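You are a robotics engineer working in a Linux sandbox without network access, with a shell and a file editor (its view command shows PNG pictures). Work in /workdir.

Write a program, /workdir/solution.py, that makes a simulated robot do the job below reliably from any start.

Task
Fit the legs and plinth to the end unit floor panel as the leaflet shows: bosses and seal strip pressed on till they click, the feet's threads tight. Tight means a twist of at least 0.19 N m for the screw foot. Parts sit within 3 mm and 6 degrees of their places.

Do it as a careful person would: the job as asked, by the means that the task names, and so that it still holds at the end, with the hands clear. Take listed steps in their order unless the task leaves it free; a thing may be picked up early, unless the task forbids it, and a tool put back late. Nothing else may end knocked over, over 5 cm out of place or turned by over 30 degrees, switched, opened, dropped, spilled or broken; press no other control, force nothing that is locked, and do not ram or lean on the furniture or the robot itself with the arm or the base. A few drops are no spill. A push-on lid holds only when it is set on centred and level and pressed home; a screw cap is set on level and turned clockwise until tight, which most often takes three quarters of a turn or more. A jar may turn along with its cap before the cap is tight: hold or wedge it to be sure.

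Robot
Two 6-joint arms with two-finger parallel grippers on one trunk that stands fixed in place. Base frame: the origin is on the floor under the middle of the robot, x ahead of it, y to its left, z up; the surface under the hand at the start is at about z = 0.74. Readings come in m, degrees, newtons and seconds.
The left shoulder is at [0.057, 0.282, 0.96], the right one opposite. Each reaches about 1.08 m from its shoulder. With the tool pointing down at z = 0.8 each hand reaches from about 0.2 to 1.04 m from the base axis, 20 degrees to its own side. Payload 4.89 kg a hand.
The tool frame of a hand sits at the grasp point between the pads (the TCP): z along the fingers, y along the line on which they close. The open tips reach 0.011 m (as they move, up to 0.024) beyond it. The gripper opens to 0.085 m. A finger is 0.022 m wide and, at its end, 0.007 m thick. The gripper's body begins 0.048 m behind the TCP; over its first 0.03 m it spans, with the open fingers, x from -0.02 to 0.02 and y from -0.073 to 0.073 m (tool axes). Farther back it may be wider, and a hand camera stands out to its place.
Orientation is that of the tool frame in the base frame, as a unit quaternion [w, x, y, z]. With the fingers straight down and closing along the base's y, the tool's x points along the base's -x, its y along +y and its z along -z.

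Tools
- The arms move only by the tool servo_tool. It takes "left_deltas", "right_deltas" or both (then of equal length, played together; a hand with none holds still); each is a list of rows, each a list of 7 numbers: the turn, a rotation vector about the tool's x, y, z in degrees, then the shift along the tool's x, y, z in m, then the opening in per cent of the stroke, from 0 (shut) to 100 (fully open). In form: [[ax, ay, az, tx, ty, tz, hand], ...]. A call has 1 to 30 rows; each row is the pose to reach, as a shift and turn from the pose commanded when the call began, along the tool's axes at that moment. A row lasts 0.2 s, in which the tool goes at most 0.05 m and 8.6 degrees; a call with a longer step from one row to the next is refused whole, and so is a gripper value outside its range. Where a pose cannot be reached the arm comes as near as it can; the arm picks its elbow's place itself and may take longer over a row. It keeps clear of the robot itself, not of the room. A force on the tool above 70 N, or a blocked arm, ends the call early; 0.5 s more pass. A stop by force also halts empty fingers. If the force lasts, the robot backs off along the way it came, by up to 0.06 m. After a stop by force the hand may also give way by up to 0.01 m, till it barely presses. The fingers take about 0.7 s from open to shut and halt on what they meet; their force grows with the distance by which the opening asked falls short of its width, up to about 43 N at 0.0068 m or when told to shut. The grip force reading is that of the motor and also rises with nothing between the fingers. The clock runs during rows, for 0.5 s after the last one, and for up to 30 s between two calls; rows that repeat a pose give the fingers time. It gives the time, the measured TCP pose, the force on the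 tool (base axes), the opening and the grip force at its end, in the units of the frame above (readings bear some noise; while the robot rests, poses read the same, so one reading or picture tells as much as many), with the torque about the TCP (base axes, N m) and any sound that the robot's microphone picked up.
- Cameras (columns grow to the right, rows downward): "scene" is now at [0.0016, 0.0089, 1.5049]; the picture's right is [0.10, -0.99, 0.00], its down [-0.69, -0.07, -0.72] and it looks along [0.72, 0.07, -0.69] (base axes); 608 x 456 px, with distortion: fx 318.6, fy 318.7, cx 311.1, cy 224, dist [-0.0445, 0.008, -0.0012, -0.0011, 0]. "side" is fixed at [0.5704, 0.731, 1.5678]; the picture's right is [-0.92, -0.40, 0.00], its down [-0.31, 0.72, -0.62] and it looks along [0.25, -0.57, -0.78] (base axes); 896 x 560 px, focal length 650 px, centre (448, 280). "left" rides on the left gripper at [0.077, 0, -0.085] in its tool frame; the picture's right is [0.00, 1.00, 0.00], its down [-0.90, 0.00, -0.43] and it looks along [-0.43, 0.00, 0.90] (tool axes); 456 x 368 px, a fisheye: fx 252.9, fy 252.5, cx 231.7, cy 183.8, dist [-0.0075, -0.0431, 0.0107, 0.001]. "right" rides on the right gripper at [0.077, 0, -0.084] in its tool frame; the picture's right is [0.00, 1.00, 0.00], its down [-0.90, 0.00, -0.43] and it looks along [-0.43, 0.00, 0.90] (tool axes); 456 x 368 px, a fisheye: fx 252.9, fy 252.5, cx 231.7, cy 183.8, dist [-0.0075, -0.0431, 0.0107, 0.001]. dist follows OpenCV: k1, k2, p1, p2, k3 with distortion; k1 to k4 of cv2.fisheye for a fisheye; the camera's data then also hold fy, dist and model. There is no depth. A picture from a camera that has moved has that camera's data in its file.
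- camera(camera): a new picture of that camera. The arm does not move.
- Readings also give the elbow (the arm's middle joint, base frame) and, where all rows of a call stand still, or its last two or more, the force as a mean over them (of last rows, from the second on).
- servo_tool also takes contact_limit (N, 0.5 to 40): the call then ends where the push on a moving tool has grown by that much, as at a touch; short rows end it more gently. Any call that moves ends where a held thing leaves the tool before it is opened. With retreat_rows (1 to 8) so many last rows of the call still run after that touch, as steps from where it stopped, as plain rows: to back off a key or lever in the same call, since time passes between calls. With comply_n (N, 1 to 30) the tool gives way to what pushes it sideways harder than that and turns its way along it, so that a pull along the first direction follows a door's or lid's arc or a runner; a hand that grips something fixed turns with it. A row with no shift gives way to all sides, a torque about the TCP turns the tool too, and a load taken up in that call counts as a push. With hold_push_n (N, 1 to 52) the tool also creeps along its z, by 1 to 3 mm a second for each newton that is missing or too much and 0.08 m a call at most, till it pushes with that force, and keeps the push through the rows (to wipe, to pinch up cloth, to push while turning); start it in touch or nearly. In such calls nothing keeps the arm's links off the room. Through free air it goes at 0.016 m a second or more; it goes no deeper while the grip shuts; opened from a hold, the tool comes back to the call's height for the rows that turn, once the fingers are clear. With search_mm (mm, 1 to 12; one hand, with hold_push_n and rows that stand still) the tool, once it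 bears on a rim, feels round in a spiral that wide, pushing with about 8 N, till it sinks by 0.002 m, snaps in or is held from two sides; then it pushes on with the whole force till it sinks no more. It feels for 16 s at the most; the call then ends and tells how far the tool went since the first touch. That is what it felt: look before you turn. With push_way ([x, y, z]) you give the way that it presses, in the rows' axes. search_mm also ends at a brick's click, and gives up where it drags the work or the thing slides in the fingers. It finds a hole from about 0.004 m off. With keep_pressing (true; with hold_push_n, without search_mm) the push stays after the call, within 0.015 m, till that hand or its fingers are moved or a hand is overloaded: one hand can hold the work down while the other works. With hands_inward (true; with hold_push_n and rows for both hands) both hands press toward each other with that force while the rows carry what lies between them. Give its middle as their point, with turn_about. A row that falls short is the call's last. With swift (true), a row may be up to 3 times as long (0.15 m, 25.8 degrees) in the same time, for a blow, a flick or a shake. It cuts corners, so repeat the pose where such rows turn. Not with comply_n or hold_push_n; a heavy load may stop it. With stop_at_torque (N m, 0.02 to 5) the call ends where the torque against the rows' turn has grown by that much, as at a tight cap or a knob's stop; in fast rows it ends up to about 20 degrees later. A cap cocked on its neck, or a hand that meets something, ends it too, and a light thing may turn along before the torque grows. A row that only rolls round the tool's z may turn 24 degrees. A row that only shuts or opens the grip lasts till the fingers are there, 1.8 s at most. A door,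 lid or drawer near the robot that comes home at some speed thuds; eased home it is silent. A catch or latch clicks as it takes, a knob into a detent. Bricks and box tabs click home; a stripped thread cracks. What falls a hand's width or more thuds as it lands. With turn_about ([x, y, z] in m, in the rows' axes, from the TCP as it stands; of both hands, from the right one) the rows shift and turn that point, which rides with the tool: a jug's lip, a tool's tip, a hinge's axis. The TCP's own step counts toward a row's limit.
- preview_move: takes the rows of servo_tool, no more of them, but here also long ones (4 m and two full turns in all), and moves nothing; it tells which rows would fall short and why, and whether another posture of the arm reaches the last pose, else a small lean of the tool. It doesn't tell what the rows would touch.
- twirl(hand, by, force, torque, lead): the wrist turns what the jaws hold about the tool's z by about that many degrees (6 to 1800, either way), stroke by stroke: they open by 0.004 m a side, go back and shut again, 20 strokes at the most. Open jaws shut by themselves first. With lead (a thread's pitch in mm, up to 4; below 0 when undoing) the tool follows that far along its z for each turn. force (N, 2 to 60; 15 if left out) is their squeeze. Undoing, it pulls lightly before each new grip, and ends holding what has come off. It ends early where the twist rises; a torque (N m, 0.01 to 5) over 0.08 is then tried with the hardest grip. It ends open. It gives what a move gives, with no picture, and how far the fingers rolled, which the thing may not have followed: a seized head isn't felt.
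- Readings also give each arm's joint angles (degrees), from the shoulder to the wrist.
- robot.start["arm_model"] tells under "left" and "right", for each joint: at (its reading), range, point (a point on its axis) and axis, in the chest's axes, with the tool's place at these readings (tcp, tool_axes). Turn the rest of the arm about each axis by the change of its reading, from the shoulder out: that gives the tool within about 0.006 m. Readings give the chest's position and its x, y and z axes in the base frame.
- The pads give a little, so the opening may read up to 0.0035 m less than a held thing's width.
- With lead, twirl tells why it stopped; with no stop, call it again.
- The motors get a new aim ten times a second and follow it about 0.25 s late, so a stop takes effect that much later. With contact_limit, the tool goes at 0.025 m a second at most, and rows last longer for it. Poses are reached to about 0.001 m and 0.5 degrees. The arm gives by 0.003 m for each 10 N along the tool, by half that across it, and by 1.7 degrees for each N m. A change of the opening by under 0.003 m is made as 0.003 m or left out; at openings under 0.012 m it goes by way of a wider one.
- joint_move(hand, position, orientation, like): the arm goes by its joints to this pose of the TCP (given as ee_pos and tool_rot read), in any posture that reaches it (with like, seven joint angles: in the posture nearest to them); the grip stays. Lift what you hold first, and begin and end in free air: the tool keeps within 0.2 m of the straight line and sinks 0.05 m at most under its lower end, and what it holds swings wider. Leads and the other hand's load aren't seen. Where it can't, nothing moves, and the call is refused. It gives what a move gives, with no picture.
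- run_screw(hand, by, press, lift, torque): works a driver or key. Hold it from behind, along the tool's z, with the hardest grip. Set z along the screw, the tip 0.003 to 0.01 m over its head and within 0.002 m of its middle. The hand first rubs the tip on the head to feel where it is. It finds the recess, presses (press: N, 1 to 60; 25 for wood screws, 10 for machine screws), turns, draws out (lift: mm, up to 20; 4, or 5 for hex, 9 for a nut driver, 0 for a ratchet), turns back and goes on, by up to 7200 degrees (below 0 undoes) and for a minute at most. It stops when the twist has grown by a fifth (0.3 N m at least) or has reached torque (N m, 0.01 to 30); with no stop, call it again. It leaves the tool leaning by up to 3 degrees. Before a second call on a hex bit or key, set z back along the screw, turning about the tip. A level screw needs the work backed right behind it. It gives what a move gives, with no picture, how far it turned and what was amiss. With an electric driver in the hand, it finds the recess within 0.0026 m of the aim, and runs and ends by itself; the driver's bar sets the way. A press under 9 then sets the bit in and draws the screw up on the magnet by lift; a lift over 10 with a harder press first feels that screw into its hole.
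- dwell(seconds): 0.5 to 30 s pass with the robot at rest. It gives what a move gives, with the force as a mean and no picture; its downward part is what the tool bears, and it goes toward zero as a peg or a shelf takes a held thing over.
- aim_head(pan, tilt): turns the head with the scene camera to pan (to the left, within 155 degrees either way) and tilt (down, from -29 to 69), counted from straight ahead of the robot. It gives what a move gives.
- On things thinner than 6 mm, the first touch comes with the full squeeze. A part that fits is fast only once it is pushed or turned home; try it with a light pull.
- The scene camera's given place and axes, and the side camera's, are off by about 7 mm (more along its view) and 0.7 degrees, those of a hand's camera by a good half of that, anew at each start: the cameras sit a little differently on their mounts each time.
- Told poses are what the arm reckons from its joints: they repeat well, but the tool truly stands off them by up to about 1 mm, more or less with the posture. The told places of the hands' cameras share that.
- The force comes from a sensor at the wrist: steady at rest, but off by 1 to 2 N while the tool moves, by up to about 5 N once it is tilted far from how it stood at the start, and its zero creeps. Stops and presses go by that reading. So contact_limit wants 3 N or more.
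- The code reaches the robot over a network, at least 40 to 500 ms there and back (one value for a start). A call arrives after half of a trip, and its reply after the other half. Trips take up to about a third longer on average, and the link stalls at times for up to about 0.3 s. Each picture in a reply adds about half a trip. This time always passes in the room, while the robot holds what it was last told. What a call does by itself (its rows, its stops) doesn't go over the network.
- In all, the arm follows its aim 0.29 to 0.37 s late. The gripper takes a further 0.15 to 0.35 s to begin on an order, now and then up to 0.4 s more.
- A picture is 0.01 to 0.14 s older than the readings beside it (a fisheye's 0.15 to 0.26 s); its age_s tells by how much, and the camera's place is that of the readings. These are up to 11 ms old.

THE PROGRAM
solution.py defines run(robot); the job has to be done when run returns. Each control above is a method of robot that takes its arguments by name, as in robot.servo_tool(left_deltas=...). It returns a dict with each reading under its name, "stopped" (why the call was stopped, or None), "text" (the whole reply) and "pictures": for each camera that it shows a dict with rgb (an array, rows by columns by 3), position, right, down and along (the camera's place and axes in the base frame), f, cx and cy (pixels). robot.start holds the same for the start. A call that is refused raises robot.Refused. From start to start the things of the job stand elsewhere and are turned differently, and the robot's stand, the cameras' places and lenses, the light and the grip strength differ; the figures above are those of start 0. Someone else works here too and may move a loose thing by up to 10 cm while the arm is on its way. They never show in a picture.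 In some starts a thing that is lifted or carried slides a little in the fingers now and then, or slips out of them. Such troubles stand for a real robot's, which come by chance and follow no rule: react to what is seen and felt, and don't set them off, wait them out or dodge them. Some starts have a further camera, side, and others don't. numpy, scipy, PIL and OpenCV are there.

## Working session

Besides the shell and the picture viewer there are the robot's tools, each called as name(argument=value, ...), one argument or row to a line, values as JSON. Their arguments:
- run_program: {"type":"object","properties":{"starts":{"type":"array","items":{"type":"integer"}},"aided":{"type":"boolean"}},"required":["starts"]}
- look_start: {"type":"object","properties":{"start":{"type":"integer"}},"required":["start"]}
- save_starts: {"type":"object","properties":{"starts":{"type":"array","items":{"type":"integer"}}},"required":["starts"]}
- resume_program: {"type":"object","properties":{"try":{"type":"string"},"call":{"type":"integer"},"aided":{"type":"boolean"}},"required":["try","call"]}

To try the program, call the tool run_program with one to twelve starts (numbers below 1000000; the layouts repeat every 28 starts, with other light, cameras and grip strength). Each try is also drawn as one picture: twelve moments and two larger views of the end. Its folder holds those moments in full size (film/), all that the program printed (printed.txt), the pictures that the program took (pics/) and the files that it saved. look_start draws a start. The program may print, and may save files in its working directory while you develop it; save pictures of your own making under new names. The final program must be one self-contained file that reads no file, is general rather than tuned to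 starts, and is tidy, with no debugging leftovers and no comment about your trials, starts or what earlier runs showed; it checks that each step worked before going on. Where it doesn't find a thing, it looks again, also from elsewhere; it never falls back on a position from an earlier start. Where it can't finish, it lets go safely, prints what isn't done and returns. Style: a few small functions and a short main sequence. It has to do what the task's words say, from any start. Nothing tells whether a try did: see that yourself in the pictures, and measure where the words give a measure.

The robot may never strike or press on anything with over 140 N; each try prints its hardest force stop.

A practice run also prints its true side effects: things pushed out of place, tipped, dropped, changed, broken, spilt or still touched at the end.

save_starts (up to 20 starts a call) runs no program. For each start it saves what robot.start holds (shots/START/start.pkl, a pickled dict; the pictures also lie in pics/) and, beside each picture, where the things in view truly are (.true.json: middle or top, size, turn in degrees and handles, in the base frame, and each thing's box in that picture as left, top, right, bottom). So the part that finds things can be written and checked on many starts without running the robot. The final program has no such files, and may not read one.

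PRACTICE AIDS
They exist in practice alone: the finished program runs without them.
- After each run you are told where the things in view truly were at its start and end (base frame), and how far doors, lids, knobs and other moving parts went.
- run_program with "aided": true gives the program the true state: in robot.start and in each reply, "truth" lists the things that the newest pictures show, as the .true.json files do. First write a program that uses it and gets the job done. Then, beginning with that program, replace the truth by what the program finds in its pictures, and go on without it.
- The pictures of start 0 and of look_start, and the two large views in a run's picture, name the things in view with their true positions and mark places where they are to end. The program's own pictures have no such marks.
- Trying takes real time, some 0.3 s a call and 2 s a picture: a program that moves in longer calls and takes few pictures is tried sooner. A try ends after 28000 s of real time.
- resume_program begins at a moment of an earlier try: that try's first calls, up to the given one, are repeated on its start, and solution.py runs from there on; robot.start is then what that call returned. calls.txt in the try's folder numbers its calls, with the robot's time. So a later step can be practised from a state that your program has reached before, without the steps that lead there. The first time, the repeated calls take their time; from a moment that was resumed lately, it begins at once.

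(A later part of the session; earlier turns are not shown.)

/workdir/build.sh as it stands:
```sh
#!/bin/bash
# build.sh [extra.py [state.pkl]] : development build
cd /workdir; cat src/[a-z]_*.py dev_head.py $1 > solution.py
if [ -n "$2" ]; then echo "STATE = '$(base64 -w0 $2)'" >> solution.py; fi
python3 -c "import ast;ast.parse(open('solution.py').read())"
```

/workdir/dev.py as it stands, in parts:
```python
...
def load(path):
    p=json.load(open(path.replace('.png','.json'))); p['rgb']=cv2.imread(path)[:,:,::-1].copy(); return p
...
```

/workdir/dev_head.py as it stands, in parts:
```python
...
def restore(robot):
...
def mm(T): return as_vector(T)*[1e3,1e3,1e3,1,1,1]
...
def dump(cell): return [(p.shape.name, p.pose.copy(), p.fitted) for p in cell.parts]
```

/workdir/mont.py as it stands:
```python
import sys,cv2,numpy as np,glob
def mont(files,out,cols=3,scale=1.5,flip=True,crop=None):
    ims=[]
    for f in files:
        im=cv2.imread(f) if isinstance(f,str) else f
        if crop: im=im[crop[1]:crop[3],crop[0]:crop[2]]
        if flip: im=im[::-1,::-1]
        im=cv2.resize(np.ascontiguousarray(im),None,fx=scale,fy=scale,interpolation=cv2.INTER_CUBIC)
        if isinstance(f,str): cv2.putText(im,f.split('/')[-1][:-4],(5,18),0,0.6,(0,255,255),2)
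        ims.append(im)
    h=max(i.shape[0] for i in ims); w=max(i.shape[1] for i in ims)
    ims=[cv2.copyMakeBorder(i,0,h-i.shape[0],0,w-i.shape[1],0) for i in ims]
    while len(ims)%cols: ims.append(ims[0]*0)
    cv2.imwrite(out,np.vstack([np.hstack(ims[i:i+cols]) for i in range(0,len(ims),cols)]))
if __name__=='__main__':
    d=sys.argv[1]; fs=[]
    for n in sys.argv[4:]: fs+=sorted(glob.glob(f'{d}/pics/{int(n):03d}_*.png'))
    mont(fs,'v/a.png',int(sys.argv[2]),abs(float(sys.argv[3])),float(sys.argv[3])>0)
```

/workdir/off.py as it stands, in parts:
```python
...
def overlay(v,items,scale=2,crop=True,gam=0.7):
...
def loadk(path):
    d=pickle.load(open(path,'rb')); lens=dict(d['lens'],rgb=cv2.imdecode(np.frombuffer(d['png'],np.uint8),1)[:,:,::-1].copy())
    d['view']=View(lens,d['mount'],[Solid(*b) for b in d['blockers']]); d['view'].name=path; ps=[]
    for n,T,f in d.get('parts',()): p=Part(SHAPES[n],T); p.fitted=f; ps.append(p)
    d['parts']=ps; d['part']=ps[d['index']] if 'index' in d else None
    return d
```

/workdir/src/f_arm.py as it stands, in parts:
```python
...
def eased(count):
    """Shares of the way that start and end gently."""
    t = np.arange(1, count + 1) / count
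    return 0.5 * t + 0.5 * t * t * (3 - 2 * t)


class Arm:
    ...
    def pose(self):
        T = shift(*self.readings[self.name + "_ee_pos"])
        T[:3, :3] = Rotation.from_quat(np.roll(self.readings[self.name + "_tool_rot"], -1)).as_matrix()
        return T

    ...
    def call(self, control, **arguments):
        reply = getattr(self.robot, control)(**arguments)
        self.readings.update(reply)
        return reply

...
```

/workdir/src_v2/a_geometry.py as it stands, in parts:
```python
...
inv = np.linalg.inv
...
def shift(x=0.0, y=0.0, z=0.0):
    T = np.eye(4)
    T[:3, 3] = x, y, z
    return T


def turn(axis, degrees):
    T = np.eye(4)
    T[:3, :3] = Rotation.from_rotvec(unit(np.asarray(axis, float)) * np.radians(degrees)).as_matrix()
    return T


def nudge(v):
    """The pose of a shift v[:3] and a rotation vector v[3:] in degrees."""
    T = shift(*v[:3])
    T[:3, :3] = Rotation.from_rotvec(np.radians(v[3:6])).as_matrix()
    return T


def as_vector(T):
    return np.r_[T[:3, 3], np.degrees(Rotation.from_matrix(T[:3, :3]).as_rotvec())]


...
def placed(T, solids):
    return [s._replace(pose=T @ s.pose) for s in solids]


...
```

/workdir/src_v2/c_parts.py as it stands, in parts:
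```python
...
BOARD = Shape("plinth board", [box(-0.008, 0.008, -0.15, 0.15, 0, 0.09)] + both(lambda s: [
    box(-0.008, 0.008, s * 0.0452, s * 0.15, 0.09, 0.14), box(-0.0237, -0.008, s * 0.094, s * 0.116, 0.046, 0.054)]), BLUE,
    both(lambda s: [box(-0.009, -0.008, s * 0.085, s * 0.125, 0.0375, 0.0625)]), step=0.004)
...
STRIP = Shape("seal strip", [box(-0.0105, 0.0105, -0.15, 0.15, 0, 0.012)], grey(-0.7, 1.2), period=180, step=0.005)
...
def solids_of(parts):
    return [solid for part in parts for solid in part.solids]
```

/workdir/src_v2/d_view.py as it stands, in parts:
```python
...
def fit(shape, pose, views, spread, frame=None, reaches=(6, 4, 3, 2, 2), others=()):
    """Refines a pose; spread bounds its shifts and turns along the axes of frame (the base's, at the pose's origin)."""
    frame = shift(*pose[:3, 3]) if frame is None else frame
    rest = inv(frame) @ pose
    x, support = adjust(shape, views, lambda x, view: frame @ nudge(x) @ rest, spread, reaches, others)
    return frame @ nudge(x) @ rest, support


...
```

resume_program(
  try="016_start2",
  call=331,
  aided=true,
)

```text
start 2: the program ran to its end; ended at 755 s after 42 calls; force stops 0; side effects: unit seal is still touched; picture: runs/017_start2/film.png
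truly, at the start (base frame, m): end unit floor panel middle [0.8, -0.05, 0.749], turned -90.0 degrees; leg tube middle [0.756, 0.322, 0.805], turned 170.0 degrees; leg tube middle [0.887, 0.33, 0.805], turned -22.0 degrees; leg tube middle [0.631, 0.221, 0.805], turned 46.0 degrees; leg tube middle [0.745, 0.13, 0.805], turned -175.0 degrees; plinth peg ring middle [0.655, -0.253, 0.755], turned 61.0 degrees; plinth peg ring middle [0.719, -0.435, 0.755], turned 92.0 degrees; notched plinth board middle [0.975, -0.15, 0.816], turned -90.0 degrees; plinth vent grille middle [0.969, 0.069, 0.765], turned -110.0 degrees; leg boss middle [0.854, 0.267, 0.768], turned -90.0 degrees; screw foot middle [0.965, -0.407, 0.761], turned 86.0 degrees; leg boss middle [0.854, 0.183, 0.768], turned -90.0 degrees; screw foot middle [0.814, -0.454, 0.761], turned -128.0 degrees; leg boss middle [0.936, 0.267, 0.768], turned -90.0 degrees; screw foot middle [0.906, -0.313, 0.761], turned -90.0 degrees; leg boss middle [0.936, 0.183, 0.768], turned -90.0 degrees
truly, at the end (base frame, m): end unit floor panel middle [0.8, -0.05, 0.749], turned -90.0 degrees; leg tube middle [0.834, 0.054, 0.828], turned 80.0 degrees; leg tube middle [0.739, 0.054, 0.828], turned -127.0 degrees; leg tube middle [0.833, -0.155, 0.828], turned 16.0 degrees; leg tube middle [0.738, -0.155, 0.828], turned 171.0 degrees; plinth peg ring middle [0.845, -0.155, 0.806], turned -90.0 degrees; plinth peg ring middle [0.846, 0.054, 0.806], turned -90.0 degrees; notched plinth board middle [0.881, -0.047, 0.828], turned -90.0 degrees; plinth vent grille middle [0.889, -0.047, 0.873], turned -90.0 degrees; leg boss middle [0.739, 0.055, 0.769], turned -150.0 degrees; screw foot middle [0.965, -0.407, 0.761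], turned 86.0 degrees; leg boss middle [0.834, 0.055, 0.769], turned -105.0 degrees; screw foot middle [0.814, -0.454, 0.761], turned -128.0 degrees; leg boss middle [0.739, -0.155, 0.769], turned -120.0 degrees; screw foot middle [0.906, -0.313, 0.761], turned -90.0 degrees; leg boss middle [0.834, -0.155, 0.769], turned -120.0 degrees
7.2 ]]
  k3 held 0.87 [-0.1504 -0.022  -0.016   0.0515  0.02   -0.0306]
board 0.48 [-1.187   0.7276 -0.007   0.0141 -0.0837  0.6144] [88.75  0.97 -0.55  0.02  0.46  0.69]
top [[ 892.41 -198.98  897.12]
 [ 888.15  100.99  897.2 ]]
    same [-0.318  -0.116  -0.334   0.0204 -0.2045  0.2142]
    same [ 0.3383 -0.358   0.6795 -0.07    0.2059  0.1663]
    same [-0.018   0.9503 -0.878   0.3472 -0.1605 -0.2674]
    z0.019 [-0.5129 -0.1707  0.5169 -0.3026 -0.2073  0.2116]
    z0.016 [ 0.5937  0.0773 -0.2377  0.1893  0.3288 -0.3079]
    z0.016 [-0.0567  0.1205 -0.5424  0.099   0.0384  0.2355]
    z0.019 [-0.2135 -0.0023  0.5722  0.0244 -0.1633 -0.2702]
    z0.022 [ 0.1349 -0.7783 -0.1453  0.1004 -0.1231  0.2217]
    z0.016 [ 0.5544  0.1219 -0.0363 -0.5517  0.4043 -0.3082]
    xy 1 0 [-0.0699 -0.0262  0.3047  0.4232 -0.1202  0.2244]
    xy 1 0 [-0.1154 -0.0931 -0.3087 -0.1411 -0.2059  0.2129]
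    xy 0 0 [-0.1113 -0.0794  0.1975 -0.1371 -0.1647 -0.2715]
    xy 0 0 [-0.2667  0.1016  0.4441  0.2667  0.2075  0.1706]
    xy 0 1 [-0.2717 -0.1765 -0.0344  0.0976  0.375   0.1015]
    xy 0 1 [ 0.661   0.6686 -0.7494 -0.4588 -0.1538 -0.4358]
    xy 0 0 [-0.3651 -0.4783  0.0547  0.1004 -0.1231  0.2217]
    xy -0.5 0 [ 0.1349 -0.3783  0.1547  0.1004 -0.1231  0.2217]
    xy 0 -0.5 [ 0.2423  0.0561  0.0839 -0.066   0.247  -0.3178]
    xy 0 0 [ 0.603   0.6961  0.2766  0.0216  0.1596 -0.2427]
    xy 0 0 [-0.1263 -0.1148 -0.7366  0.0218 -0.3659  0.2005]
== saved strip above call 365 t 740.6
    #366 742s servo_tool {'contact_limit': 4} stopped in row 2 (right hand): TOUCH 
   down [-0.83 -0.31 11.66] F [0.1 0.3 0.6] T [-0.08  0.05  0.02] w 0.0216
     [-0.83 -0.31 11.66  0.02 -0.37  0.2 ]
    #369 746s servo_tool {'hold_push_n': 6, 'push_way': [0.17, 0.02, 0.99]}  
   push 6 [-0.83 -0.31 11.56] F [-0.1  0.2  5. ] T [-0.02  0.11  0.02] w 0.0216
     [-0.83 -0.31 11.56  0.02 -0.37  0.2 ]
    #370 749s servo_tool {'hold_push_n': 12, 'push_way': [0.17, 0.02, 0.99]}  
   push 12 [-0.78 -0.35 11.47] F [-0.4  0.1 12.2] T [-0.07  0.16  0.01] w 0.0216
     [-0.78 -0.35 11.47 -0.06 -0.45  0.19]
    #371 752s servo_tool {'hold_push_n': 20, 'push_way': [0.17, 0.03, 0.99]}  
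   push 20 [-0.72 -0.32 11.57] F [-1.2  0.2 20.4] T [-0.13  0.3   0.02] w 0.0216
     [-0.72 -0.32 11.57  0.02 -0.2   0.21]
    #372 754s servo_tool {'hold_push_n': 30, 'push_way': [0.17, 0.02, 0.99]}  
   push 30 [-0.67 -0.28 11.55] F [-1.8  0.2 30. ] T [-0.15  0.41  0.01] w 0.0216
     [-0.67 -0.28 11.55  0.1  -0.28  0.21]
```

```bash
cd /workdir; cut -c1-200 runs/017_start2/printed.txt
```

```text
k1 reach seal strip right cost 2.7 score 0.92 moved [-0.68  1.76  0.1  -0.    0.    0.01] at [ 0.6639 -0.0103  0.7404]
    #336 703s servo_tool {'contact_limit': 8}  
  width 0.0216 off [-0.5439  0.7039  0.1277] [ 0.3 -0.1  0.5]
  k2 held 0.85 [ 0.1972  1.1291 -0.019  -1.1827 -0.0818  0.46  ]
board 0.32 [0.85 1.31 0.01 0.02 0.06 0.12] [90.79  1.56 -0.55  0.02  0.61  0.2 ]
top [[ 893.52 -198.42  897.11]
 [ 891.82  101.58  897.2 ]]
  k3 held 0.87 [-0.1504 -0.022  -0.016   0.0515  0.02   -0.0306]
board 0.48 [-1.187   0.7276 -0.007   0.0141 -0.0837  0.6144] [88.75  0.97 -0.55  0.02  0.46  0.69]
top [[ 892.41 -198.98  897.12]
 [ 888.15  100.99  897.2 ]]
    same [-0.318  -0.116  -0.334   0.0204 -0.2045  0.2142]
    same [ 0.3383 -0.358   0.6795 -0.07    0.2059  0.1663]
    same [-0.018   0.9503 -0.878   0.3472 -0.1605 -0.2674]
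    z0.019 [-0.5129 -0.1707  0.5169 -0.3026 -0.2073  0.2116]
    z0.016 [ 0.5937  0.0773 -0.2377  0.1893  0.3288 -0.3079]
    z0.016 [-0.0567  0.1205 -0.5424  0.099   0.0384  0.2355]
    z0.019 [-0.2135 -0.0023  0.5722  0.0244 -0.1633 -0.2702]
    z0.022 [ 0.1349 -0.7783 -0.1453  0.1004 -0.1231  0.2217]
    z0.016 [ 0.5544  0.1219 -0.0363 -0.5517  0.4043 -0.3082]
    xy 1 0 [-0.0699 -0.0262  0.3047  0.4232 -0.1202  0.2244]
    xy 1 0 [-0.1154 -0.0931 -0.3087 -0.1411 -0.2059  0.2129]
    xy 0 0 [-0.1113 -0.0794  0.1975 -0.1371 -0.1647 -0.2715]
    xy 0 0 [-0.2667  0.1016  0.4441  0.2667  0.2075  0.1706]
    xy 0 1 [-0.2717 -0.1765 -0.0344  0.0976  0.375   0.1015]
    xy 0 1 [ 0.661   0.6686 -0.7494 -0.4588 -0.1538 -0.4358]
    xy 0 0 [-0.3651 -0.4783  0.0547  0.1004 -0.1231  0.2217]
    xy -0.5 0 [ 0.1349 -0.3783  0.1547  0.1004 -0.1231  0.2217]
    xy 0 -0.5 [ 0.2423  0.0561  0.0839 -0.066   0.247  -0.3178]
    xy 0 0 [ 0.603   0.6961  0.2766  0.0216  0.1596 -0.2427]
    xy 0 0 [-0.1263 -0.1148 -0.7366  0.0218 -0.3659  0.2005]
== saved strip above call 365 t 740.6
    #366 742s servo_tool {'contact_limit': 4} stopped in row 2 (right hand): TOUCH 
   down [-0.83 -0.31 11.66] F [0.1 0.3 0.6] T [-0.08  0.05  0.02] w 0.0216
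     [-0.83 -0.31 11.66  0.02 -0.37  0.2 ]
    #369 746s servo_tool {'hold_push_n': 6, 'push_way': [0.17, 0.02, 0.99]}  
   push 6 [-0.83 -0.31 11.56] F [-0.1  0.2  5. ] T [-0.02  0.11  0.02] w 0.0216
     [-0.83 -0.31 11.56  0.02 -0.37  0.2 ]
    #370 749s servo_tool {'hold_push_n': 12, 'push_way': [0.17, 0.02, 0.99]}  
   push 12 [-0.78 -0.35 11.47] F [-0.4  0.1 12.2] T [-0.07  0.16  0.01] w 0.0216
     [-0.78 -0.35 11.47 -0.06 -0.45  0.19]
    #371 752s servo_tool {'hold_push_n': 20, 'push_way': [0.17, 0.03, 0.99]}  
   push 20 [-0.72 -0.32 11.57] F [-1.2  0.2 20.4] T [-0.13  0.3   0.02] w 0.0216
     [-0.72 -0.32 11.57  0.02 -0.2   0.21]
    #372 754s servo_tool {'hold_push_n': 30, 'push_way': [0.17, 0.02, 0.99]}  
   push 30 [-0.67 -0.28 11.55] F [-1.8  0.2 30. ] T [-0.15  0.41  0.01] w 0.0216
     [-0.67 -0.28 11.55  0.1  -0.28  0.21]
```

```bash
cd /workdir; cat > ex11.py <<'E'
def run(robot):
    cell,_=restore(robot); arm=cell.arms[1]; rng=np.random.default_rng(0); C=arm.pose; data=[]
    def go(Ts,tag):
        nonlocal C
        rows=[]
        for T in Ts:
            v=as_vector(inv(C)@T); rows.append([*map(float,v[3:]),*map(float,v[:3]),100.0])
        r=arm.call('servo_tool',right_deltas=rows); C=Ts[-1]; data.append((tag,C,arm.pose,r['right_ee_pos'],r['right_tool_rot']))
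        print(tag,'cmd',(C[:3,3]*1000).round(2),'meas',r['right_ee_pos'],r['right_tool_rot'],'err',mm(shift(*-C[:3,3])@arm.pose@inv(C)@shift(*C[:3,3])).round(2))
    for k in range(8): go([shift(0.0003)@C],'x.3')
    for k in range(8): go([C@turn(Z,0.15)],'rz.15')
    for k in range(6): go([shift(*rng.uniform(-.01,.01,3))@C],'jump')
    go([C@turn(Y,4*k)@turn(Z,3*k) for k in range(1,6)],'lean')
    for k in range(8): go([shift(0.0003)@C],'x.3')
    for k in range(8): go([C@turn(Z,0.15)],'rz.15')
    for k in range(10): go([C@nudge(np.r_[rng.uniform(-.01,.01,3),rng.uniform(-3,3,3)])],'both')
    for k in range(10): go([shift(*rng.uniform(-.01,.01,3))@C],'jump')
    for k in range(6):
        v=np.r_[rng.uniform(-.01,.01,3),rng.uniform(-3,3,3)]; go([C@nudge(v*t) for t in eased(5)],'eased')
    pickle.dump(data,open('d.pkl','wb'))
E
./build.sh ex11.py
```

```text
(no output)
```

run_program(
  starts=[2],
)

```text
start 2: the program ran to its end; ended at 80 s after 65 calls; force stops 0; side effects: none; picture: runs/018_start2/film.png
truly, at the start (base frame, m): end unit floor panel middle [0.8, -0.05, 0.749], turned -90.0 degrees; leg tube middle [0.756, 0.322, 0.805], turned 170.0 degrees; leg tube middle [0.887, 0.33, 0.805], turned -22.0 degrees; leg tube middle [0.631, 0.221, 0.805], turned 46.0 degrees; leg tube middle [0.745, 0.13, 0.805], turned -175.0 degrees; plinth peg ring middle [0.655, -0.253, 0.755], turned 61.0 degrees; plinth peg ring middle [0.719, -0.435, 0.755], turned 92.0 degrees; notched plinth board middle [0.975, -0.15, 0.816], turned -90.0 degrees; plinth vent grille middle [0.969, 0.069, 0.765], turned -110.0 degrees; leg boss middle [0.854, 0.267, 0.768], turned -90.0 degrees; screw foot middle [0.965, -0.407, 0.761], turned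 86.0 degrees; leg boss middle [0.854, 0.183, 0.768], turned -90.0 degrees; screw foot middle [0.814, -0.454, 0.761], turned -128.0 degrees; leg boss middle [0.936, 0.267, 0.768], turned -90.0 degrees; screw foot middle [0.906, -0.313, 0.761], turned -90.0 degrees; leg boss middle [0.936, 0.183, 0.768], turned -90.0 degrees
truly, at the end (base frame, m): end unit floor panel middle [0.8, -0.05, 0.749], turned -90.0 degrees; leg tube middle [0.756, 0.322, 0.805], turned 170.0 degrees; leg tube middle [0.887, 0.33, 0.805], turned -22.0 degrees; leg tube middle [0.631, 0.221, 0.805], turned 46.0 degrees; leg tube middle [0.745, 0.13, 0.805], turned -175.0 degrees; plinth peg ring middle [0.655, -0.253, 0.755], turned 61.0 degrees; plinth peg ring middle [0.719, -0.435, 0.755], turned 92.0 degrees; notched plinth board middle [0.975, -0.15, 0.816], turned -90.0 degrees; plinth vent grille middle [0.969, 0.069, 0.765], turned -110.0 degrees; leg boss middle [0.854, 0.267, 0.768], turned -90.0 degrees; screw foot middle [0.965, -0.407, 0.761], turned 86.0 degrees; leg boss middle [0.854, 0.183, 0.768], turned -90.0 degrees; screw foot middle [0.814, -0.454, 0.761], turned -128.0 degrees; leg boss middle [0.936, 0.267, 0.768], turned -90.0 degrees; screw foot middle [0.906, -0.313, 0.761], turned -90.0 degrees; leg boss middle [0.936, 0.183, 0.768], turned -90.0 degrees
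24  0.11 -0.01  0.08]
both cmd [ 585.22 -310.29  999.88] meas [0.5849, -0.3097, 0.9999] [-0.184, 0.134, 0.973, -0.033] err [-0.32  0.59  0.02 -0.14 -0.12 -0.  ]
both cmd [ 588.54 -301.86  998.45] meas [0.5888, -0.3019, 0.9985] [-0.189, 0.158, 0.969, -0.034] err [ 0.26 -0.04  0.05 -0.19 -0.08  0.26]
jump cmd [ 597.52 -302.66 1003.6 ] meas [0.597, -0.302, 1.0034] [-0.189, 0.16, 0.968, -0.033] err [-0.52  0.66 -0.2  -0.12 -0.08  0.  ]
jump cmd [ 597.47 -302.08 1009.32] meas [0.5978, -0.3021, 1.0093] [-0.189, 0.16, 0.968, -0.033] err [ 0.33 -0.02 -0.02 -0.12 -0.08  0.  ]
jump cmd [ 595.76 -297.39 1013.54] meas [0.596, -0.297, 1.0135] [-0.189, 0.16, 0.968, -0.033] err [ 0.24  0.39 -0.04 -0.12 -0.08  0.  ]
jump cmd [ 604.41 -305.09 1018.12] meas [0.6048, -0.3047, 1.018] [-0.189, 0.16, 0.968, -0.033] err [ 0.39  0.39 -0.12 -0.12 -0.08  0.  ]
jump cmd [ 612.95 -295.73 1008.41] meas [0.6134, -0.2954, 1.0088] [-0.189, 0.159, 0.968, -0.034] err [ 0.45  0.33  0.39 -0.21 -0.06  0.13]
jump cmd [ 620.23 -286.11 1017.56] meas [0.6209, -0.2854, 1.0178] [-0.189, 0.159, 0.969, -0.033] err [ 0.67  0.71  0.24 -0.1  -0.1   0.13]
jump cmd [ 613.2  -276.65 1025.36] meas [0.6136, -0.2767, 1.025] [-0.189, 0.159, 0.968, -0.033] err [ 0.4  -0.05 -0.36 -0.1  -0.08  0.11]
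jump cmd [ 619.65 -277.05 1020.  ] meas [0.6197, -0.2765, 1.0204] [-0.189, 0.159, 0.968, -0.033] err [ 0.05  0.55  0.4  -0.1  -0.08  0.11]
jump cmd [ 625.69 -268.58 1015.33] meas [0.6254, -0.2679, 1.0149] [-0.189, 0.159, 0.968, -0.033] err [-0.29  0.68 -0.43 -0.1  -0.08  0.11]
jump cmd [ 626.47 -269.73 1023.95] meas [0.6266, -0.2695, 1.0237] [-0.189, 0.159, 0.968, -0.033] err [ 0.13  0.23 -0.25 -0.1  -0.08  0.11]
eased cmd [ 635.04 -268.29 1017.97] meas [0.635, -0.2683, 1.0182] [-0.197, 0.14, 0.97, -0.001] err [-0.04 -0.01  0.23  0.05 -0.09  0.01]
eased cmd [ 627.26 -266.19 1012.03] meas [0.6278, -0.266, 1.012] [-0.213, 0.125, 0.969, 0.027] err [ 0.54  0.19 -0.03 -0.1   0.15 -0.25]
eased cmd [ 625.89 -267.26 1002.25] meas [0.6258, -0.2671, 1.0021] [-0.2, 0.109, 0.973, 0.025] err [-0.09  0.16 -0.15 -0.06  0.06  0.03]
eased cmd [ 620.58 -271.74 1012.18] meas [0.6207, -0.2716, 1.0128] [-0.203, 0.116, 0.972, 0.035] err [ 0.12  0.14  0.62 -0.2   0.04 -0.19]
eased cmd [ 616.98 -269.78 1018.57] meas [0.6174, -0.2697, 1.0183] [-0.22, 0.12, 0.967, 0.042] err [ 0.42  0.08 -0.27  0.11  0.14  0.07]
eased cmd [ 607.85 -270.19 1021.53] meas [0.608, -0.27, 1.0213] [-0.235, 0.1, 0.966, 0.04] err [ 0.15  0.19 -0.23 -0.3  -0.1   0.18]
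```

```bash
cd /workdir; cut -c1-200 runs/018_start2/printed.txt
```

```text
x.3 cmd [ 559.2 -318.2 1004.8] meas [0.5589, -0.3182, 1.0047] [0.001, 0.0, 1.0, 0.0] err [-0.3  0.  -0.1  0.  -0.   0. ]
x.3 cmd [ 559.5 -318.2 1004.8] meas [0.5597, -0.3184, 1.0047] [0.001, 0.0, 1.0, 0.0] err [ 0.2 -0.2 -0.1  0.  -0.   0. ]
x.3 cmd [ 559.8 -318.2 1004.8] meas [0.5597, -0.3184, 1.0048] [0.001, 0.0, 1.0, 0.0] err [-0.1 -0.2  0.   0.  -0.   0. ]
x.3 cmd [ 560.1 -318.2 1004.8] meas [0.5597, -0.3184, 1.0047] [0.001, 0.0, 1.0, 0.0] err [-0.4 -0.2 -0.1  0.  -0.   0. ]
x.3 cmd [ 560.4 -318.2 1004.8] meas [0.5597, -0.3184, 1.0047] [0.001, 0.0, 1.0, 0.0] err [-0.7 -0.2 -0.1  0.  -0.   0. ]
x.3 cmd [ 560.7 -318.2 1004.8] meas [0.5608, -0.3185, 1.0047] [0.001, 0.0, 1.0, 0.0] err [ 0.1 -0.3 -0.1  0.  -0.   0. ]
x.3 cmd [ 561.  -318.2 1004.8] meas [0.5607, -0.3185, 1.0047] [0.001, 0.0, 1.0, 0.0] err [-0.3 -0.3 -0.1  0.  -0.   0. ]
x.3 cmd [ 561.3 -318.2 1004.8] meas [0.5607, -0.3185, 1.0047] [0.001, 0.0, 1.0, 0.0] err [-0.6 -0.3 -0.1  0.  -0.   0. ]
rz.15 cmd [ 561.3 -318.2 1004.8] meas [0.5607, -0.3185, 1.0047] [0.001, 0.0, 1.0, 0.0] err [-0.6  -0.3  -0.1  -0.    0.    0.15]
rz.15 cmd [ 561.3 -318.2 1004.8] meas [0.5607, -0.3185, 1.0047] [0.001, 0.0, 1.0, 0.0] err [-0.6 -0.3 -0.1 -0.   0.   0.3]
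rz.15 cmd [ 561.3 -318.2 1004.8] meas [0.5608, -0.3185, 1.0047] [0.001, 0.004, 1.0, 0.0] err [-0.5  -0.3  -0.1  -0.    0.   -0.01]
rz.15 cmd [ 561.3 -318.2 1004.8] meas [0.5608, -0.3185, 1.0047] [0.001, 0.004, 1.0, 0.0] err [-0.5  -0.3  -0.1  -0.    0.    0.14]
rz.15 cmd [ 561.3 -318.2 1004.8] meas [0.5608, -0.3185, 1.0047] [0.001, 0.004, 1.0, 0.0] err [-0.5  -0.3  -0.1  -0.    0.    0.29]
rz.15 cmd [ 561.3 -318.2 1004.8] meas [0.5608, -0.3185, 1.0047] [0.001, 0.009, 1.0, 0.0] err [-0.5  -0.3  -0.1  -0.    0.   -0.13]
rz.15 cmd [ 561.3 -318.2 1004.8] meas [0.5608, -0.3185, 1.0047] [0.001, 0.009, 1.0, 0.0] err [-0.5  -0.3  -0.1  -0.    0.    0.02]
rz.15 cmd [ 561.3 -318.2 1004.8] meas [0.5608, -0.3185, 1.0047] [0.001, 0.009, 1.0, 0.0] err [-0.5  -0.3  -0.1  -0.    0.    0.17]
jump cmd [ 564.04 -322.8   995.62] meas [0.5637, -0.3228, 0.9955] [0.001, 0.009, 1.0, 0.0] err [-0.34  0.   -0.12 -0.    0.    0.17]
jump cmd [ 554.37 -316.54 1003.87] meas [0.5545, -0.3164, 1.0037] [0.002, 0.009, 1.0, 0.0] err [ 0.13  0.14 -0.17 -0.   -0.11  0.17]
jump cmd [ 556.5  -311.95 1004.75] meas [0.5565, -0.3122, 1.0047] [0.001, 0.009, 1.0, 0.0] err [-0.   -0.25 -0.05 -0.    0.    0.17]
jump cmd [ 565.2  -305.63  994.8 ] meas [0.5649, -0.3056, 0.9942] [0.001, 0.009, 1.0, 0.0] err [-0.3   0.03 -0.6  -0.    0.    0.17]
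jump cmd [ 572.35 -314.96  999.39] meas [0.5724, -0.3154, 0.9991] [0.001, 0.009, 1.0, 0.0] err [ 0.05 -0.44 -0.29 -0.    0.    0.17]
jump cmd [ 565.87 -307.7  1000.22] meas [0.5656, -0.3078, 1.0005] [0.002, 0.009, 1.0, -0.001] err [-0.27 -0.1   0.28 -0.12 -0.11  0.17]
lean cmd [ 565.87 -307.7  1000.22] meas [0.5659, -0.3076, 1.0009] [-0.172, 0.139, 0.975, -0.021] err [ 0.03  0.1   0.68 -0.03  0.07 -0.02]
x.3 cmd [ 566.17 -307.7  1000.22] meas [0.5661, -0.3077, 1.0005] [-0.172, 0.14, 0.975, -0.02] err [-0.07 -0.    0.28  0.07  0.05 -0.15]
x.3 cmd [ 566.47 -307.7  1000.22] meas [0.5661, -0.3077, 1.0005] [-0.172, 0.14, 0.975, -0.02] err [-0.37 -0.    0.28  0.07  0.05 -0.15]
x.3 cmd [ 566.77 -307.7  1000.22] meas [0.567, -0.3074, 1.0003] [-0.172, 0.14, 0.975, -0.02] err [ 0.23  0.3   0.08  0.07  0.05 -0.15]
x.3 cmd [ 567.07 -307.7  1000.22] meas [0.567, -0.3074, 1.0004] [-0.172, 0.14, 0.975, -0.02] err [-0.07  0.3   0.18  0.07  0.05 -0.15]
x.3 cmd [ 567.37 -307.7  1000.22] meas [0.567, -0.3074, 1.0003] [-0.172, 0.14, 0.975, -0.02] err [-0.37  0.3   0.08  0.07  0.05 -0.15]
x.3 cmd [ 567.67 -307.7  1000.22] meas [0.5681, -0.3079, 1.0004] [-0.172, 0.14, 0.975, -0.02] err [ 0.43 -0.2   0.18  0.07  0.05 -0.15]
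x.3 cmd [ 567.97 -307.7  1000.22] meas [0.5681, -0.3079, 1.0005] [-0.172, 0.14, 0.975, -0.02] err [ 0.13 -0.2   0.28  0.07  0.05 -0.15]
x.3 cmd [ 568.27 -307.7  1000.22] meas [0.5681, -0.3079, 1.0004] [-0.172, 0.14, 0.975, -0.02] err [-0.17 -0.2   0.18  0.07  0.05 -0.15]
rz.15 cmd [ 568.27 -307.7  1000.22] meas [0.5681, -0.3079, 1.0004] [-0.172, 0.14, 0.975, -0.02] err [-0.17 -0.2   0.18  0.12  0.05 -0.01]
rz.15 cmd [ 568.27 -307.7  1000.22] meas [0.5681, -0.3079, 1.0004] [-0.172, 0.14, 0.975, -0.02] err [-0.17 -0.2   0.18  0.17  0.05  0.13]
rz.15 cmd [ 568.27 -307.7  1000.22] meas [0.5681, -0.3079, 1.0004] [-0.172, 0.14, 0.975, -0.02] err [-0.17 -0.2   0.18  0.22  0.05  0.27]
rz.15 cmd [ 568.27 -307.7  1000.22] meas [0.5681, -0.3079, 1.0004] [-0.172, 0.144, 0.974, -0.019] err [-0.17 -0.2   0.18  0.3   0.04 -0.07]
rz.15 cmd [ 568.27 -307.7  1000.22] meas [0.5681, -0.3079, 1.0004] [-0.172, 0.144, 0.974, -0.019] err [-0.17 -0.2   0.18  0.35  0.04  0.07]
rz.15 cmd [ 568.27 -307.7  1000.22] meas [0.5681, -0.3078, 1.0005] [-0.171, 0.145, 0.974, -0.024] err [-0.17 -0.1   0.28 -0.19  0.01  0.2 ]
rz.15 cmd [ 568.27 -307.7  1000.22] meas [0.5681, -0.3079, 1.0005] [-0.172, 0.149, 0.974, -0.023] err [-0.17 -0.2   0.28 -0.09  0.09 -0.13]
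rz.15 cmd [ 568.27 -307.7  1000.22] meas [0.5681, -0.3079, 1.0005] [-0.172, 0.149, 0.974, -0.024] err [-0.17 -0.2   0.28 -0.15  0.11  0.03]
both cmd [ 574.63 -310.43 1007.93] meas [0.575, -0.3103, 1.0078] [-0.175, 0.16, 0.972, -0.003] err [ 0.37  0.13 -0.13  0.01 -0.22  0.01]
both cmd [ 568.44 -311.42  999.55] meas [0.5688, -0.3113, 0.9995] [-0.189, 0.164, 0.968, -0.028] err [ 0.36  0.12 -0.05 -0.08 -0.12 -0.07]
both cmd [ 567.22 -312.36 1007.92] meas [0.5669, -0.3122, 1.0075] [-0.193, 0.15, 0.969, -0.036] err [-0.32  0.16 -0.42  0.11 -0.07  0.15]
both cmd [ 566.29 -305.14  998.79] meas [0.5663, -0.3046, 0.9989] [-0.194, 0.145, 0.97, -0.029] err [ 0.01  0.54  0.11 -0.27 -0.25 -0.06]
both cmd [ 564.6  -307.7  1001.85] meas [0.5652, -0.3078, 1.0021] [-0.187, 0.145, 0.97, -0.051] err [ 0.6  -0.1   0.25 -0.04  0.23  0.08]
both cmd [ 571.6  -304.13  992.65] meas [0.5715, -0.3041, 0.9924] [-0.202, 0.127, 0.971, -0.03] err [-0.1   0.03 -0.25 -0.04 -0.17 -0.01]
both cmd [ 573.27 -311.72  993.06] meas [0.5736, -0.3115, 0.9933] [-0.191, 0.1, 0.976, -0.04] err [ 0.33  0.22  0.24  0.21 -0.18  0.01]
both cmd [ 577.05 -317.66 1000.64] meas [0.5777, -0.3182, 1.0004] [-0.182, 0.107, 0.976, -0.048] err [ 0.65 -0.54 -0.24  0.11 -0.01  0.08]
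both cmd [ 585.22 -310.29  999.88] meas [0.5849, -0.3097, 0.9999] [-0.184, 0.134, 0.973, -0.033] err [-0.32  0.59  0.02 -0.14 -0.12 -0.  ]
both cmd [ 588.54 -301.86  998.45] meas [0.5888, -0.3019, 0.9985] [-0.189, 0.158, 0.969, -0.034] err [ 0.26 -0.04  0.05 -0.19 -0.08  0.26]
jump cmd [ 597.52 -302.66 1003.6 ] meas [0.597, -0.302, 1.0034] [-0.189, 0.16, 0.968, -0.033] err [-0.52  0.66 -0.2  -0.12 -0.08  0.  ]
jump cmd [ 597.47 -302.08 1009.32] meas [0.5978, -0.3021, 1.0093] [-0.189, 0.16, 0.968, -0.033] err [ 0.33 -0.02 -0.02 -0.12 -0.08  0.  ]
jump cmd [ 595.76 -297.39 1013.54] meas [0.596, -0.297, 1.0135] [-0.189, 0.16, 0.968, -0.033] err [ 0.24  0.39 -0.04 -0.12 -0.08  0.  ]
jump cmd [ 604.41 -305.09 1018.12] meas [0.6048, -0.3047, 1.018] [-0.189, 0.16, 0.968, -0.033] err [ 0.39  0.39 -0.12 -0.12 -0.08  0.  ]
jump cmd [ 612.95 -295.73 1008.41] meas [0.6134, -0.2954, 1.0088] [-0.189, 0.159, 0.968, -0.034] err [ 0.45  0.33  0.39 -0.21 -0.06  0.13]
jump cmd [ 620.23 -286.11 1017.56] meas [0.6209, -0.2854, 1.0178] [-0.189, 0.159, 0.969, -0.033] err [ 0.67  0.71  0.24 -0.1  -0.1   0.13]
jump cmd [ 613.2  -276.65 1025.36] meas [0.6136, -0.2767, 1.025] [-0.189, 0.159, 0.968, -0.033] err [ 0.4  -0.05 -0.36 -0.1  -0.08  0.11]
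jump cmd [ 619.65 -277.05 1020.  ] meas [0.6197, -0.2765, 1.0204] [-0.189, 0.159, 0.968, -0.033] err [ 0.05  0.55  0.4  -0.1  -0.08  0.11]
jump cmd [ 625.69 -268.58 1015.33] meas [0.6254, -0.2679, 1.0149] [-0.189, 0.159, 0.968, -0.033] err [-0.29  0.68 -0.43 -0.1  -0.08  0.11]
jump cmd [ 626.47 -269.73 1023.95] meas [0.6266, -0.2695, 1.0237] [-0.189, 0.159, 0.968, -0.033] err [ 0.13  0.23 -0.25 -0.1  -0.08  0.11]
eased cmd [ 635.04 -268.29 1017.97] meas [0.635, -0.2683, 1.0182] [-0.197, 0.14, 0.97, -0.001] err [-0.04 -0.01  0.23  0.05 -0.09  0.01]
eased cmd [ 627.26 -266.19 1012.03] meas [0.6278, -0.266, 1.012] [-0.213, 0.125, 0.969, 0.027] err [ 0.54  0.19 -0.03 -0.1   0.15 -0.25]
eased cmd [ 625.89 -267.26 1002.25] meas [0.6258, -0.2671, 1.0021] [-0.2, 0.109, 0.973, 0.025] err [-0.09  0.16 -0.15 -0.06  0.06  0.03]
eased cmd [ 620.58 -271.74 1012.18] meas [0.6207, -0.2716, 1.0128] [-0.203, 0.116, 0.972, 0.035] err [ 0.12  0.14  0.62 -0.2   0.04 -0.19]
eased cmd [ 616.98 -269.78 1018.57] meas [0.6174, -0.2697, 1.0183] [-0.22, 0.12, 0.967, 0.042] err [ 0.42  0.08 -0.27  0.11  0.14  0.07]
eased cmd [ 607.85 -270.19 1021.53] meas [0.608, -0.27, 1.0213] [-0.235, 0.1, 0.966, 0.04] err [ 0.15  0.19 -0.23 -0.3  -0.1   0.18]
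```

```bash
cd /workdir; python3 - <<'E'
from off import *
d=pickle.load(open('runs/018_start2/d.pkl','rb'))
P=np.array([x[3] for x in d[16:]])*1000
print('grid',[(abs(np.exp(2j*np.pi*P[:,i]).mean()).round(2),(np.angle(np.exp(2j*np.pi*P[:,i]).mean())/2/np.pi).round(2)) for i in range(3)])
ims=[]
for k in (2,3):
    D=loadk('runs/017_start2/k%03d_held.pkl'%k); v=D['view']; B=[p for p in D['parts'] if p.shape is BOARD][0]
    held=placed(D['pose'],STRIP.solids); oth=held+solids_of(p for p in D['parts'] if p is not B and p is not D['part'])
    pose,score=fit(BOARD,B.pose,[v],[0.003,0.003,0.0001,0.3,0.5,1],others=oth)
    v.blockers+=held; im=overlay(v,[(BOARD,pose)],2,False); ims.append(im); print(score,mm(pose))
mont(ims,'v/a.png',2,1,True)
E
```

```text
grid [(np.float64(0.29), np.float64(-0.03)), (np.float64(0.17), np.float64(0.18)), (np.float64(0.32), np.float64(0.42))]Traceback (most recent call last):
  File "<stdin>", line 10, in <module>
NameError: name 'mm' is not defined. Did you mean: 'im'?
```

View /workdir/v/a.png

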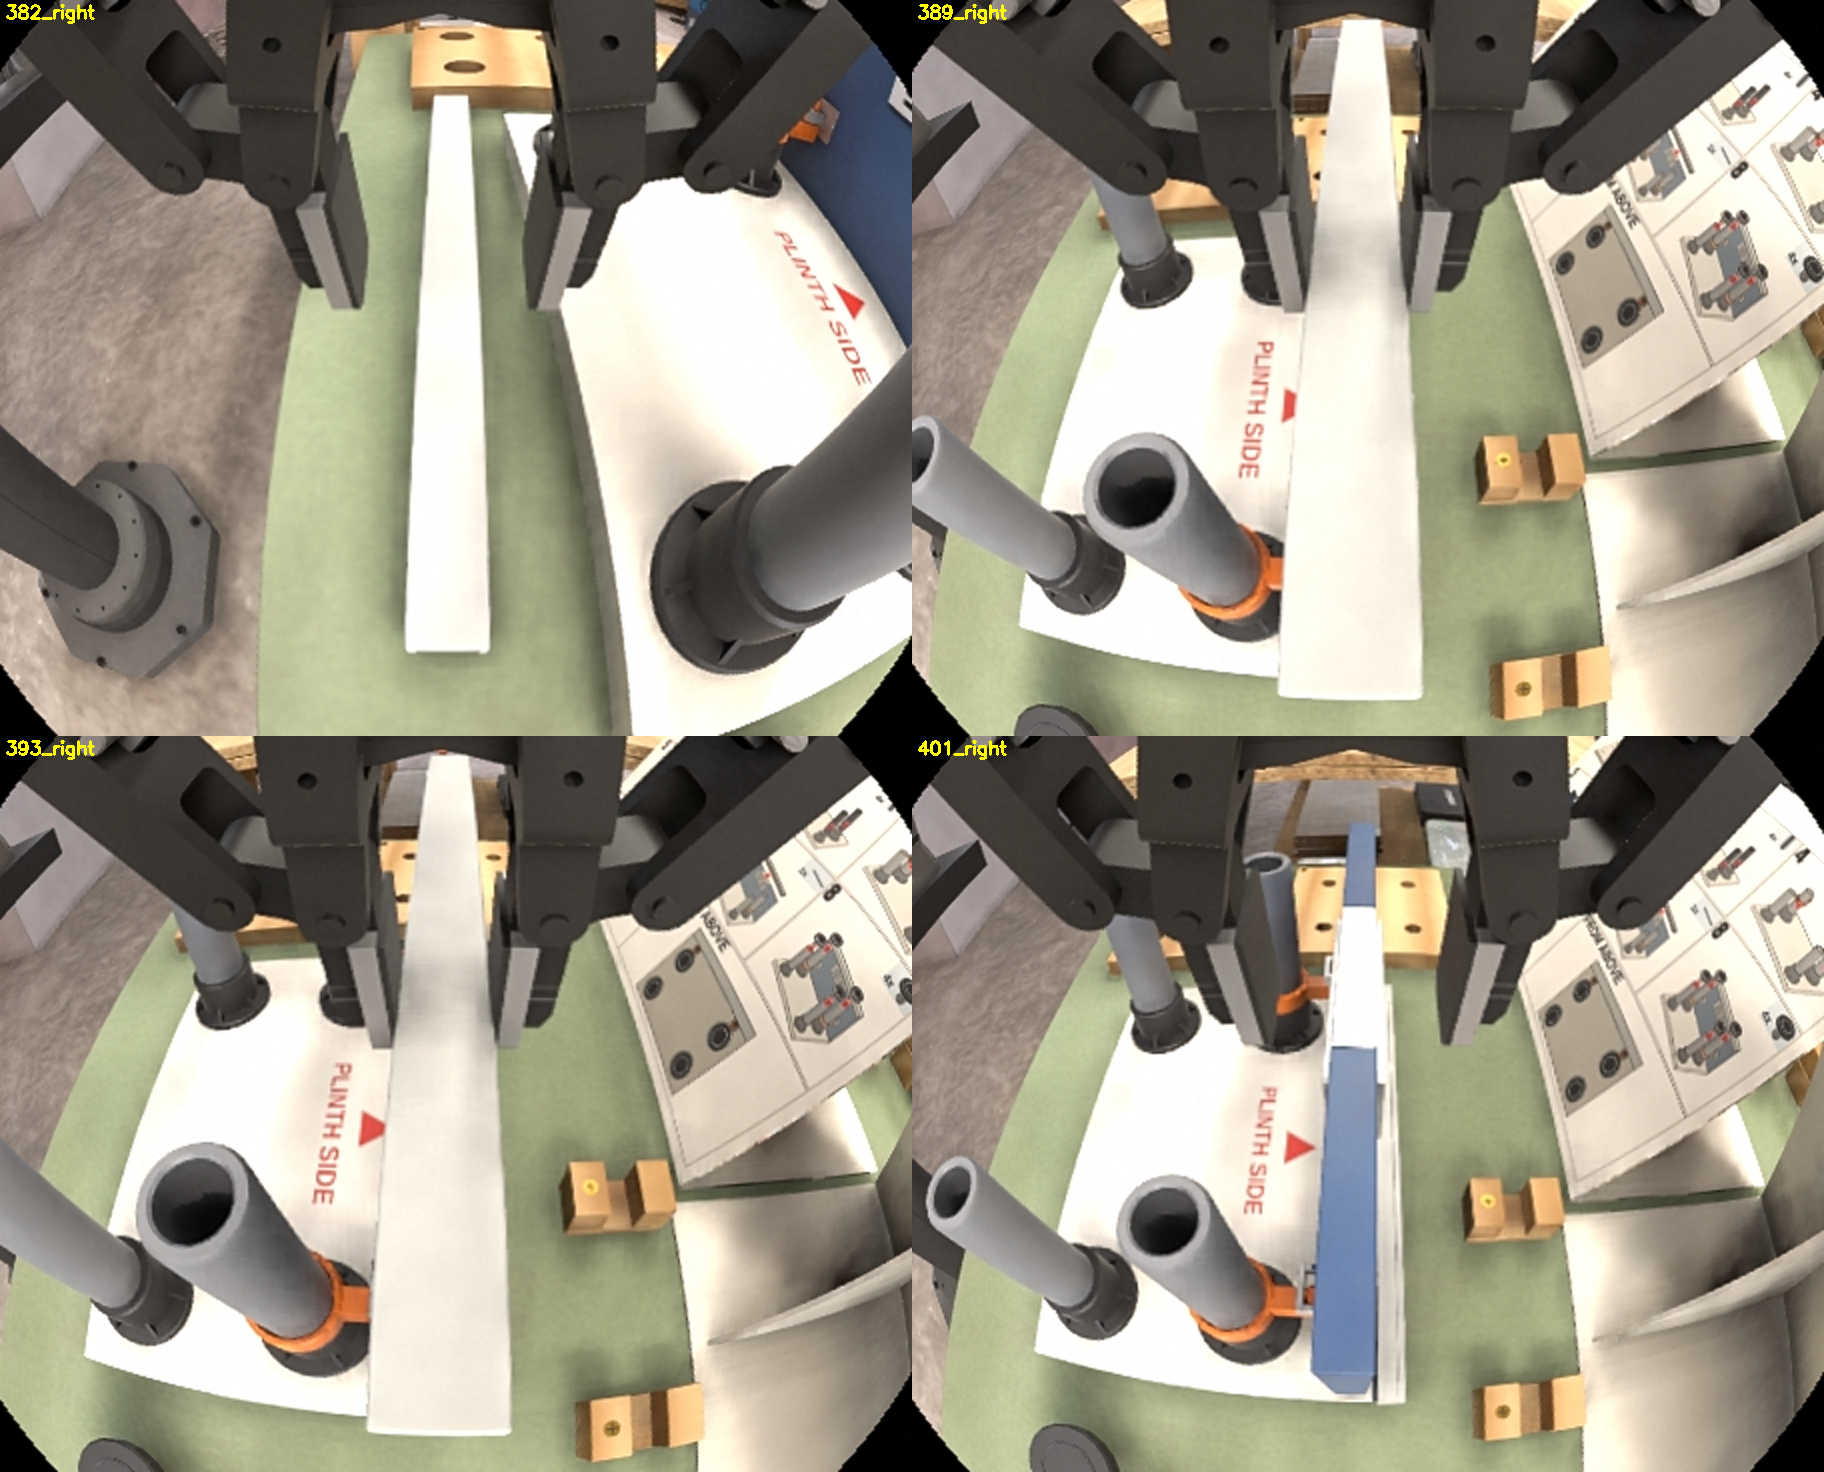

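```bash
cd /workdir; echo 'def mm(T): return (as_vector(T)*[1e3,1e3,1e3,1,1,1]).round(2)
np.set_printoptions(suppress=True, precision=4, linewidth=200)' >> off.py; python3 - <<'E'
from off import *
ims=[]
for k in (2,3):
    D=loadk('runs/017_start2/k%03d_held.pkl'%k); v=D['view']; B=[p for p in D['parts'] if p.shape is BOARD][0]
    held=placed(D['pose'],STRIP.solids); oth=held+solids_of(p for p in D['parts'] if p is not B and p is not D['part'])
    pose,score=fit(BOARD,B.pose,[v],[0.003,0.003,0.0001,0.3,0.5,1],others=oth)
    v.blockers+=held; im=overlay(v,[(BOARD,pose)],2,False); ims.append(im); print(score,mm(pose),mm(B.pose))
mont(ims,'v/a.png',2,0.85,True)
E
```

```text
0.3150252161127088 [891.38 -48.38 757.16   0.02   0.53   0.32] [890.53 -49.7  757.16  -0.01   0.47   0.2 ]
0.47670228331568265 [889.34 -48.97 757.16   0.01   0.39   0.81] [890.53 -49.7  757.16  -0.01   0.47   0.2 ]
```

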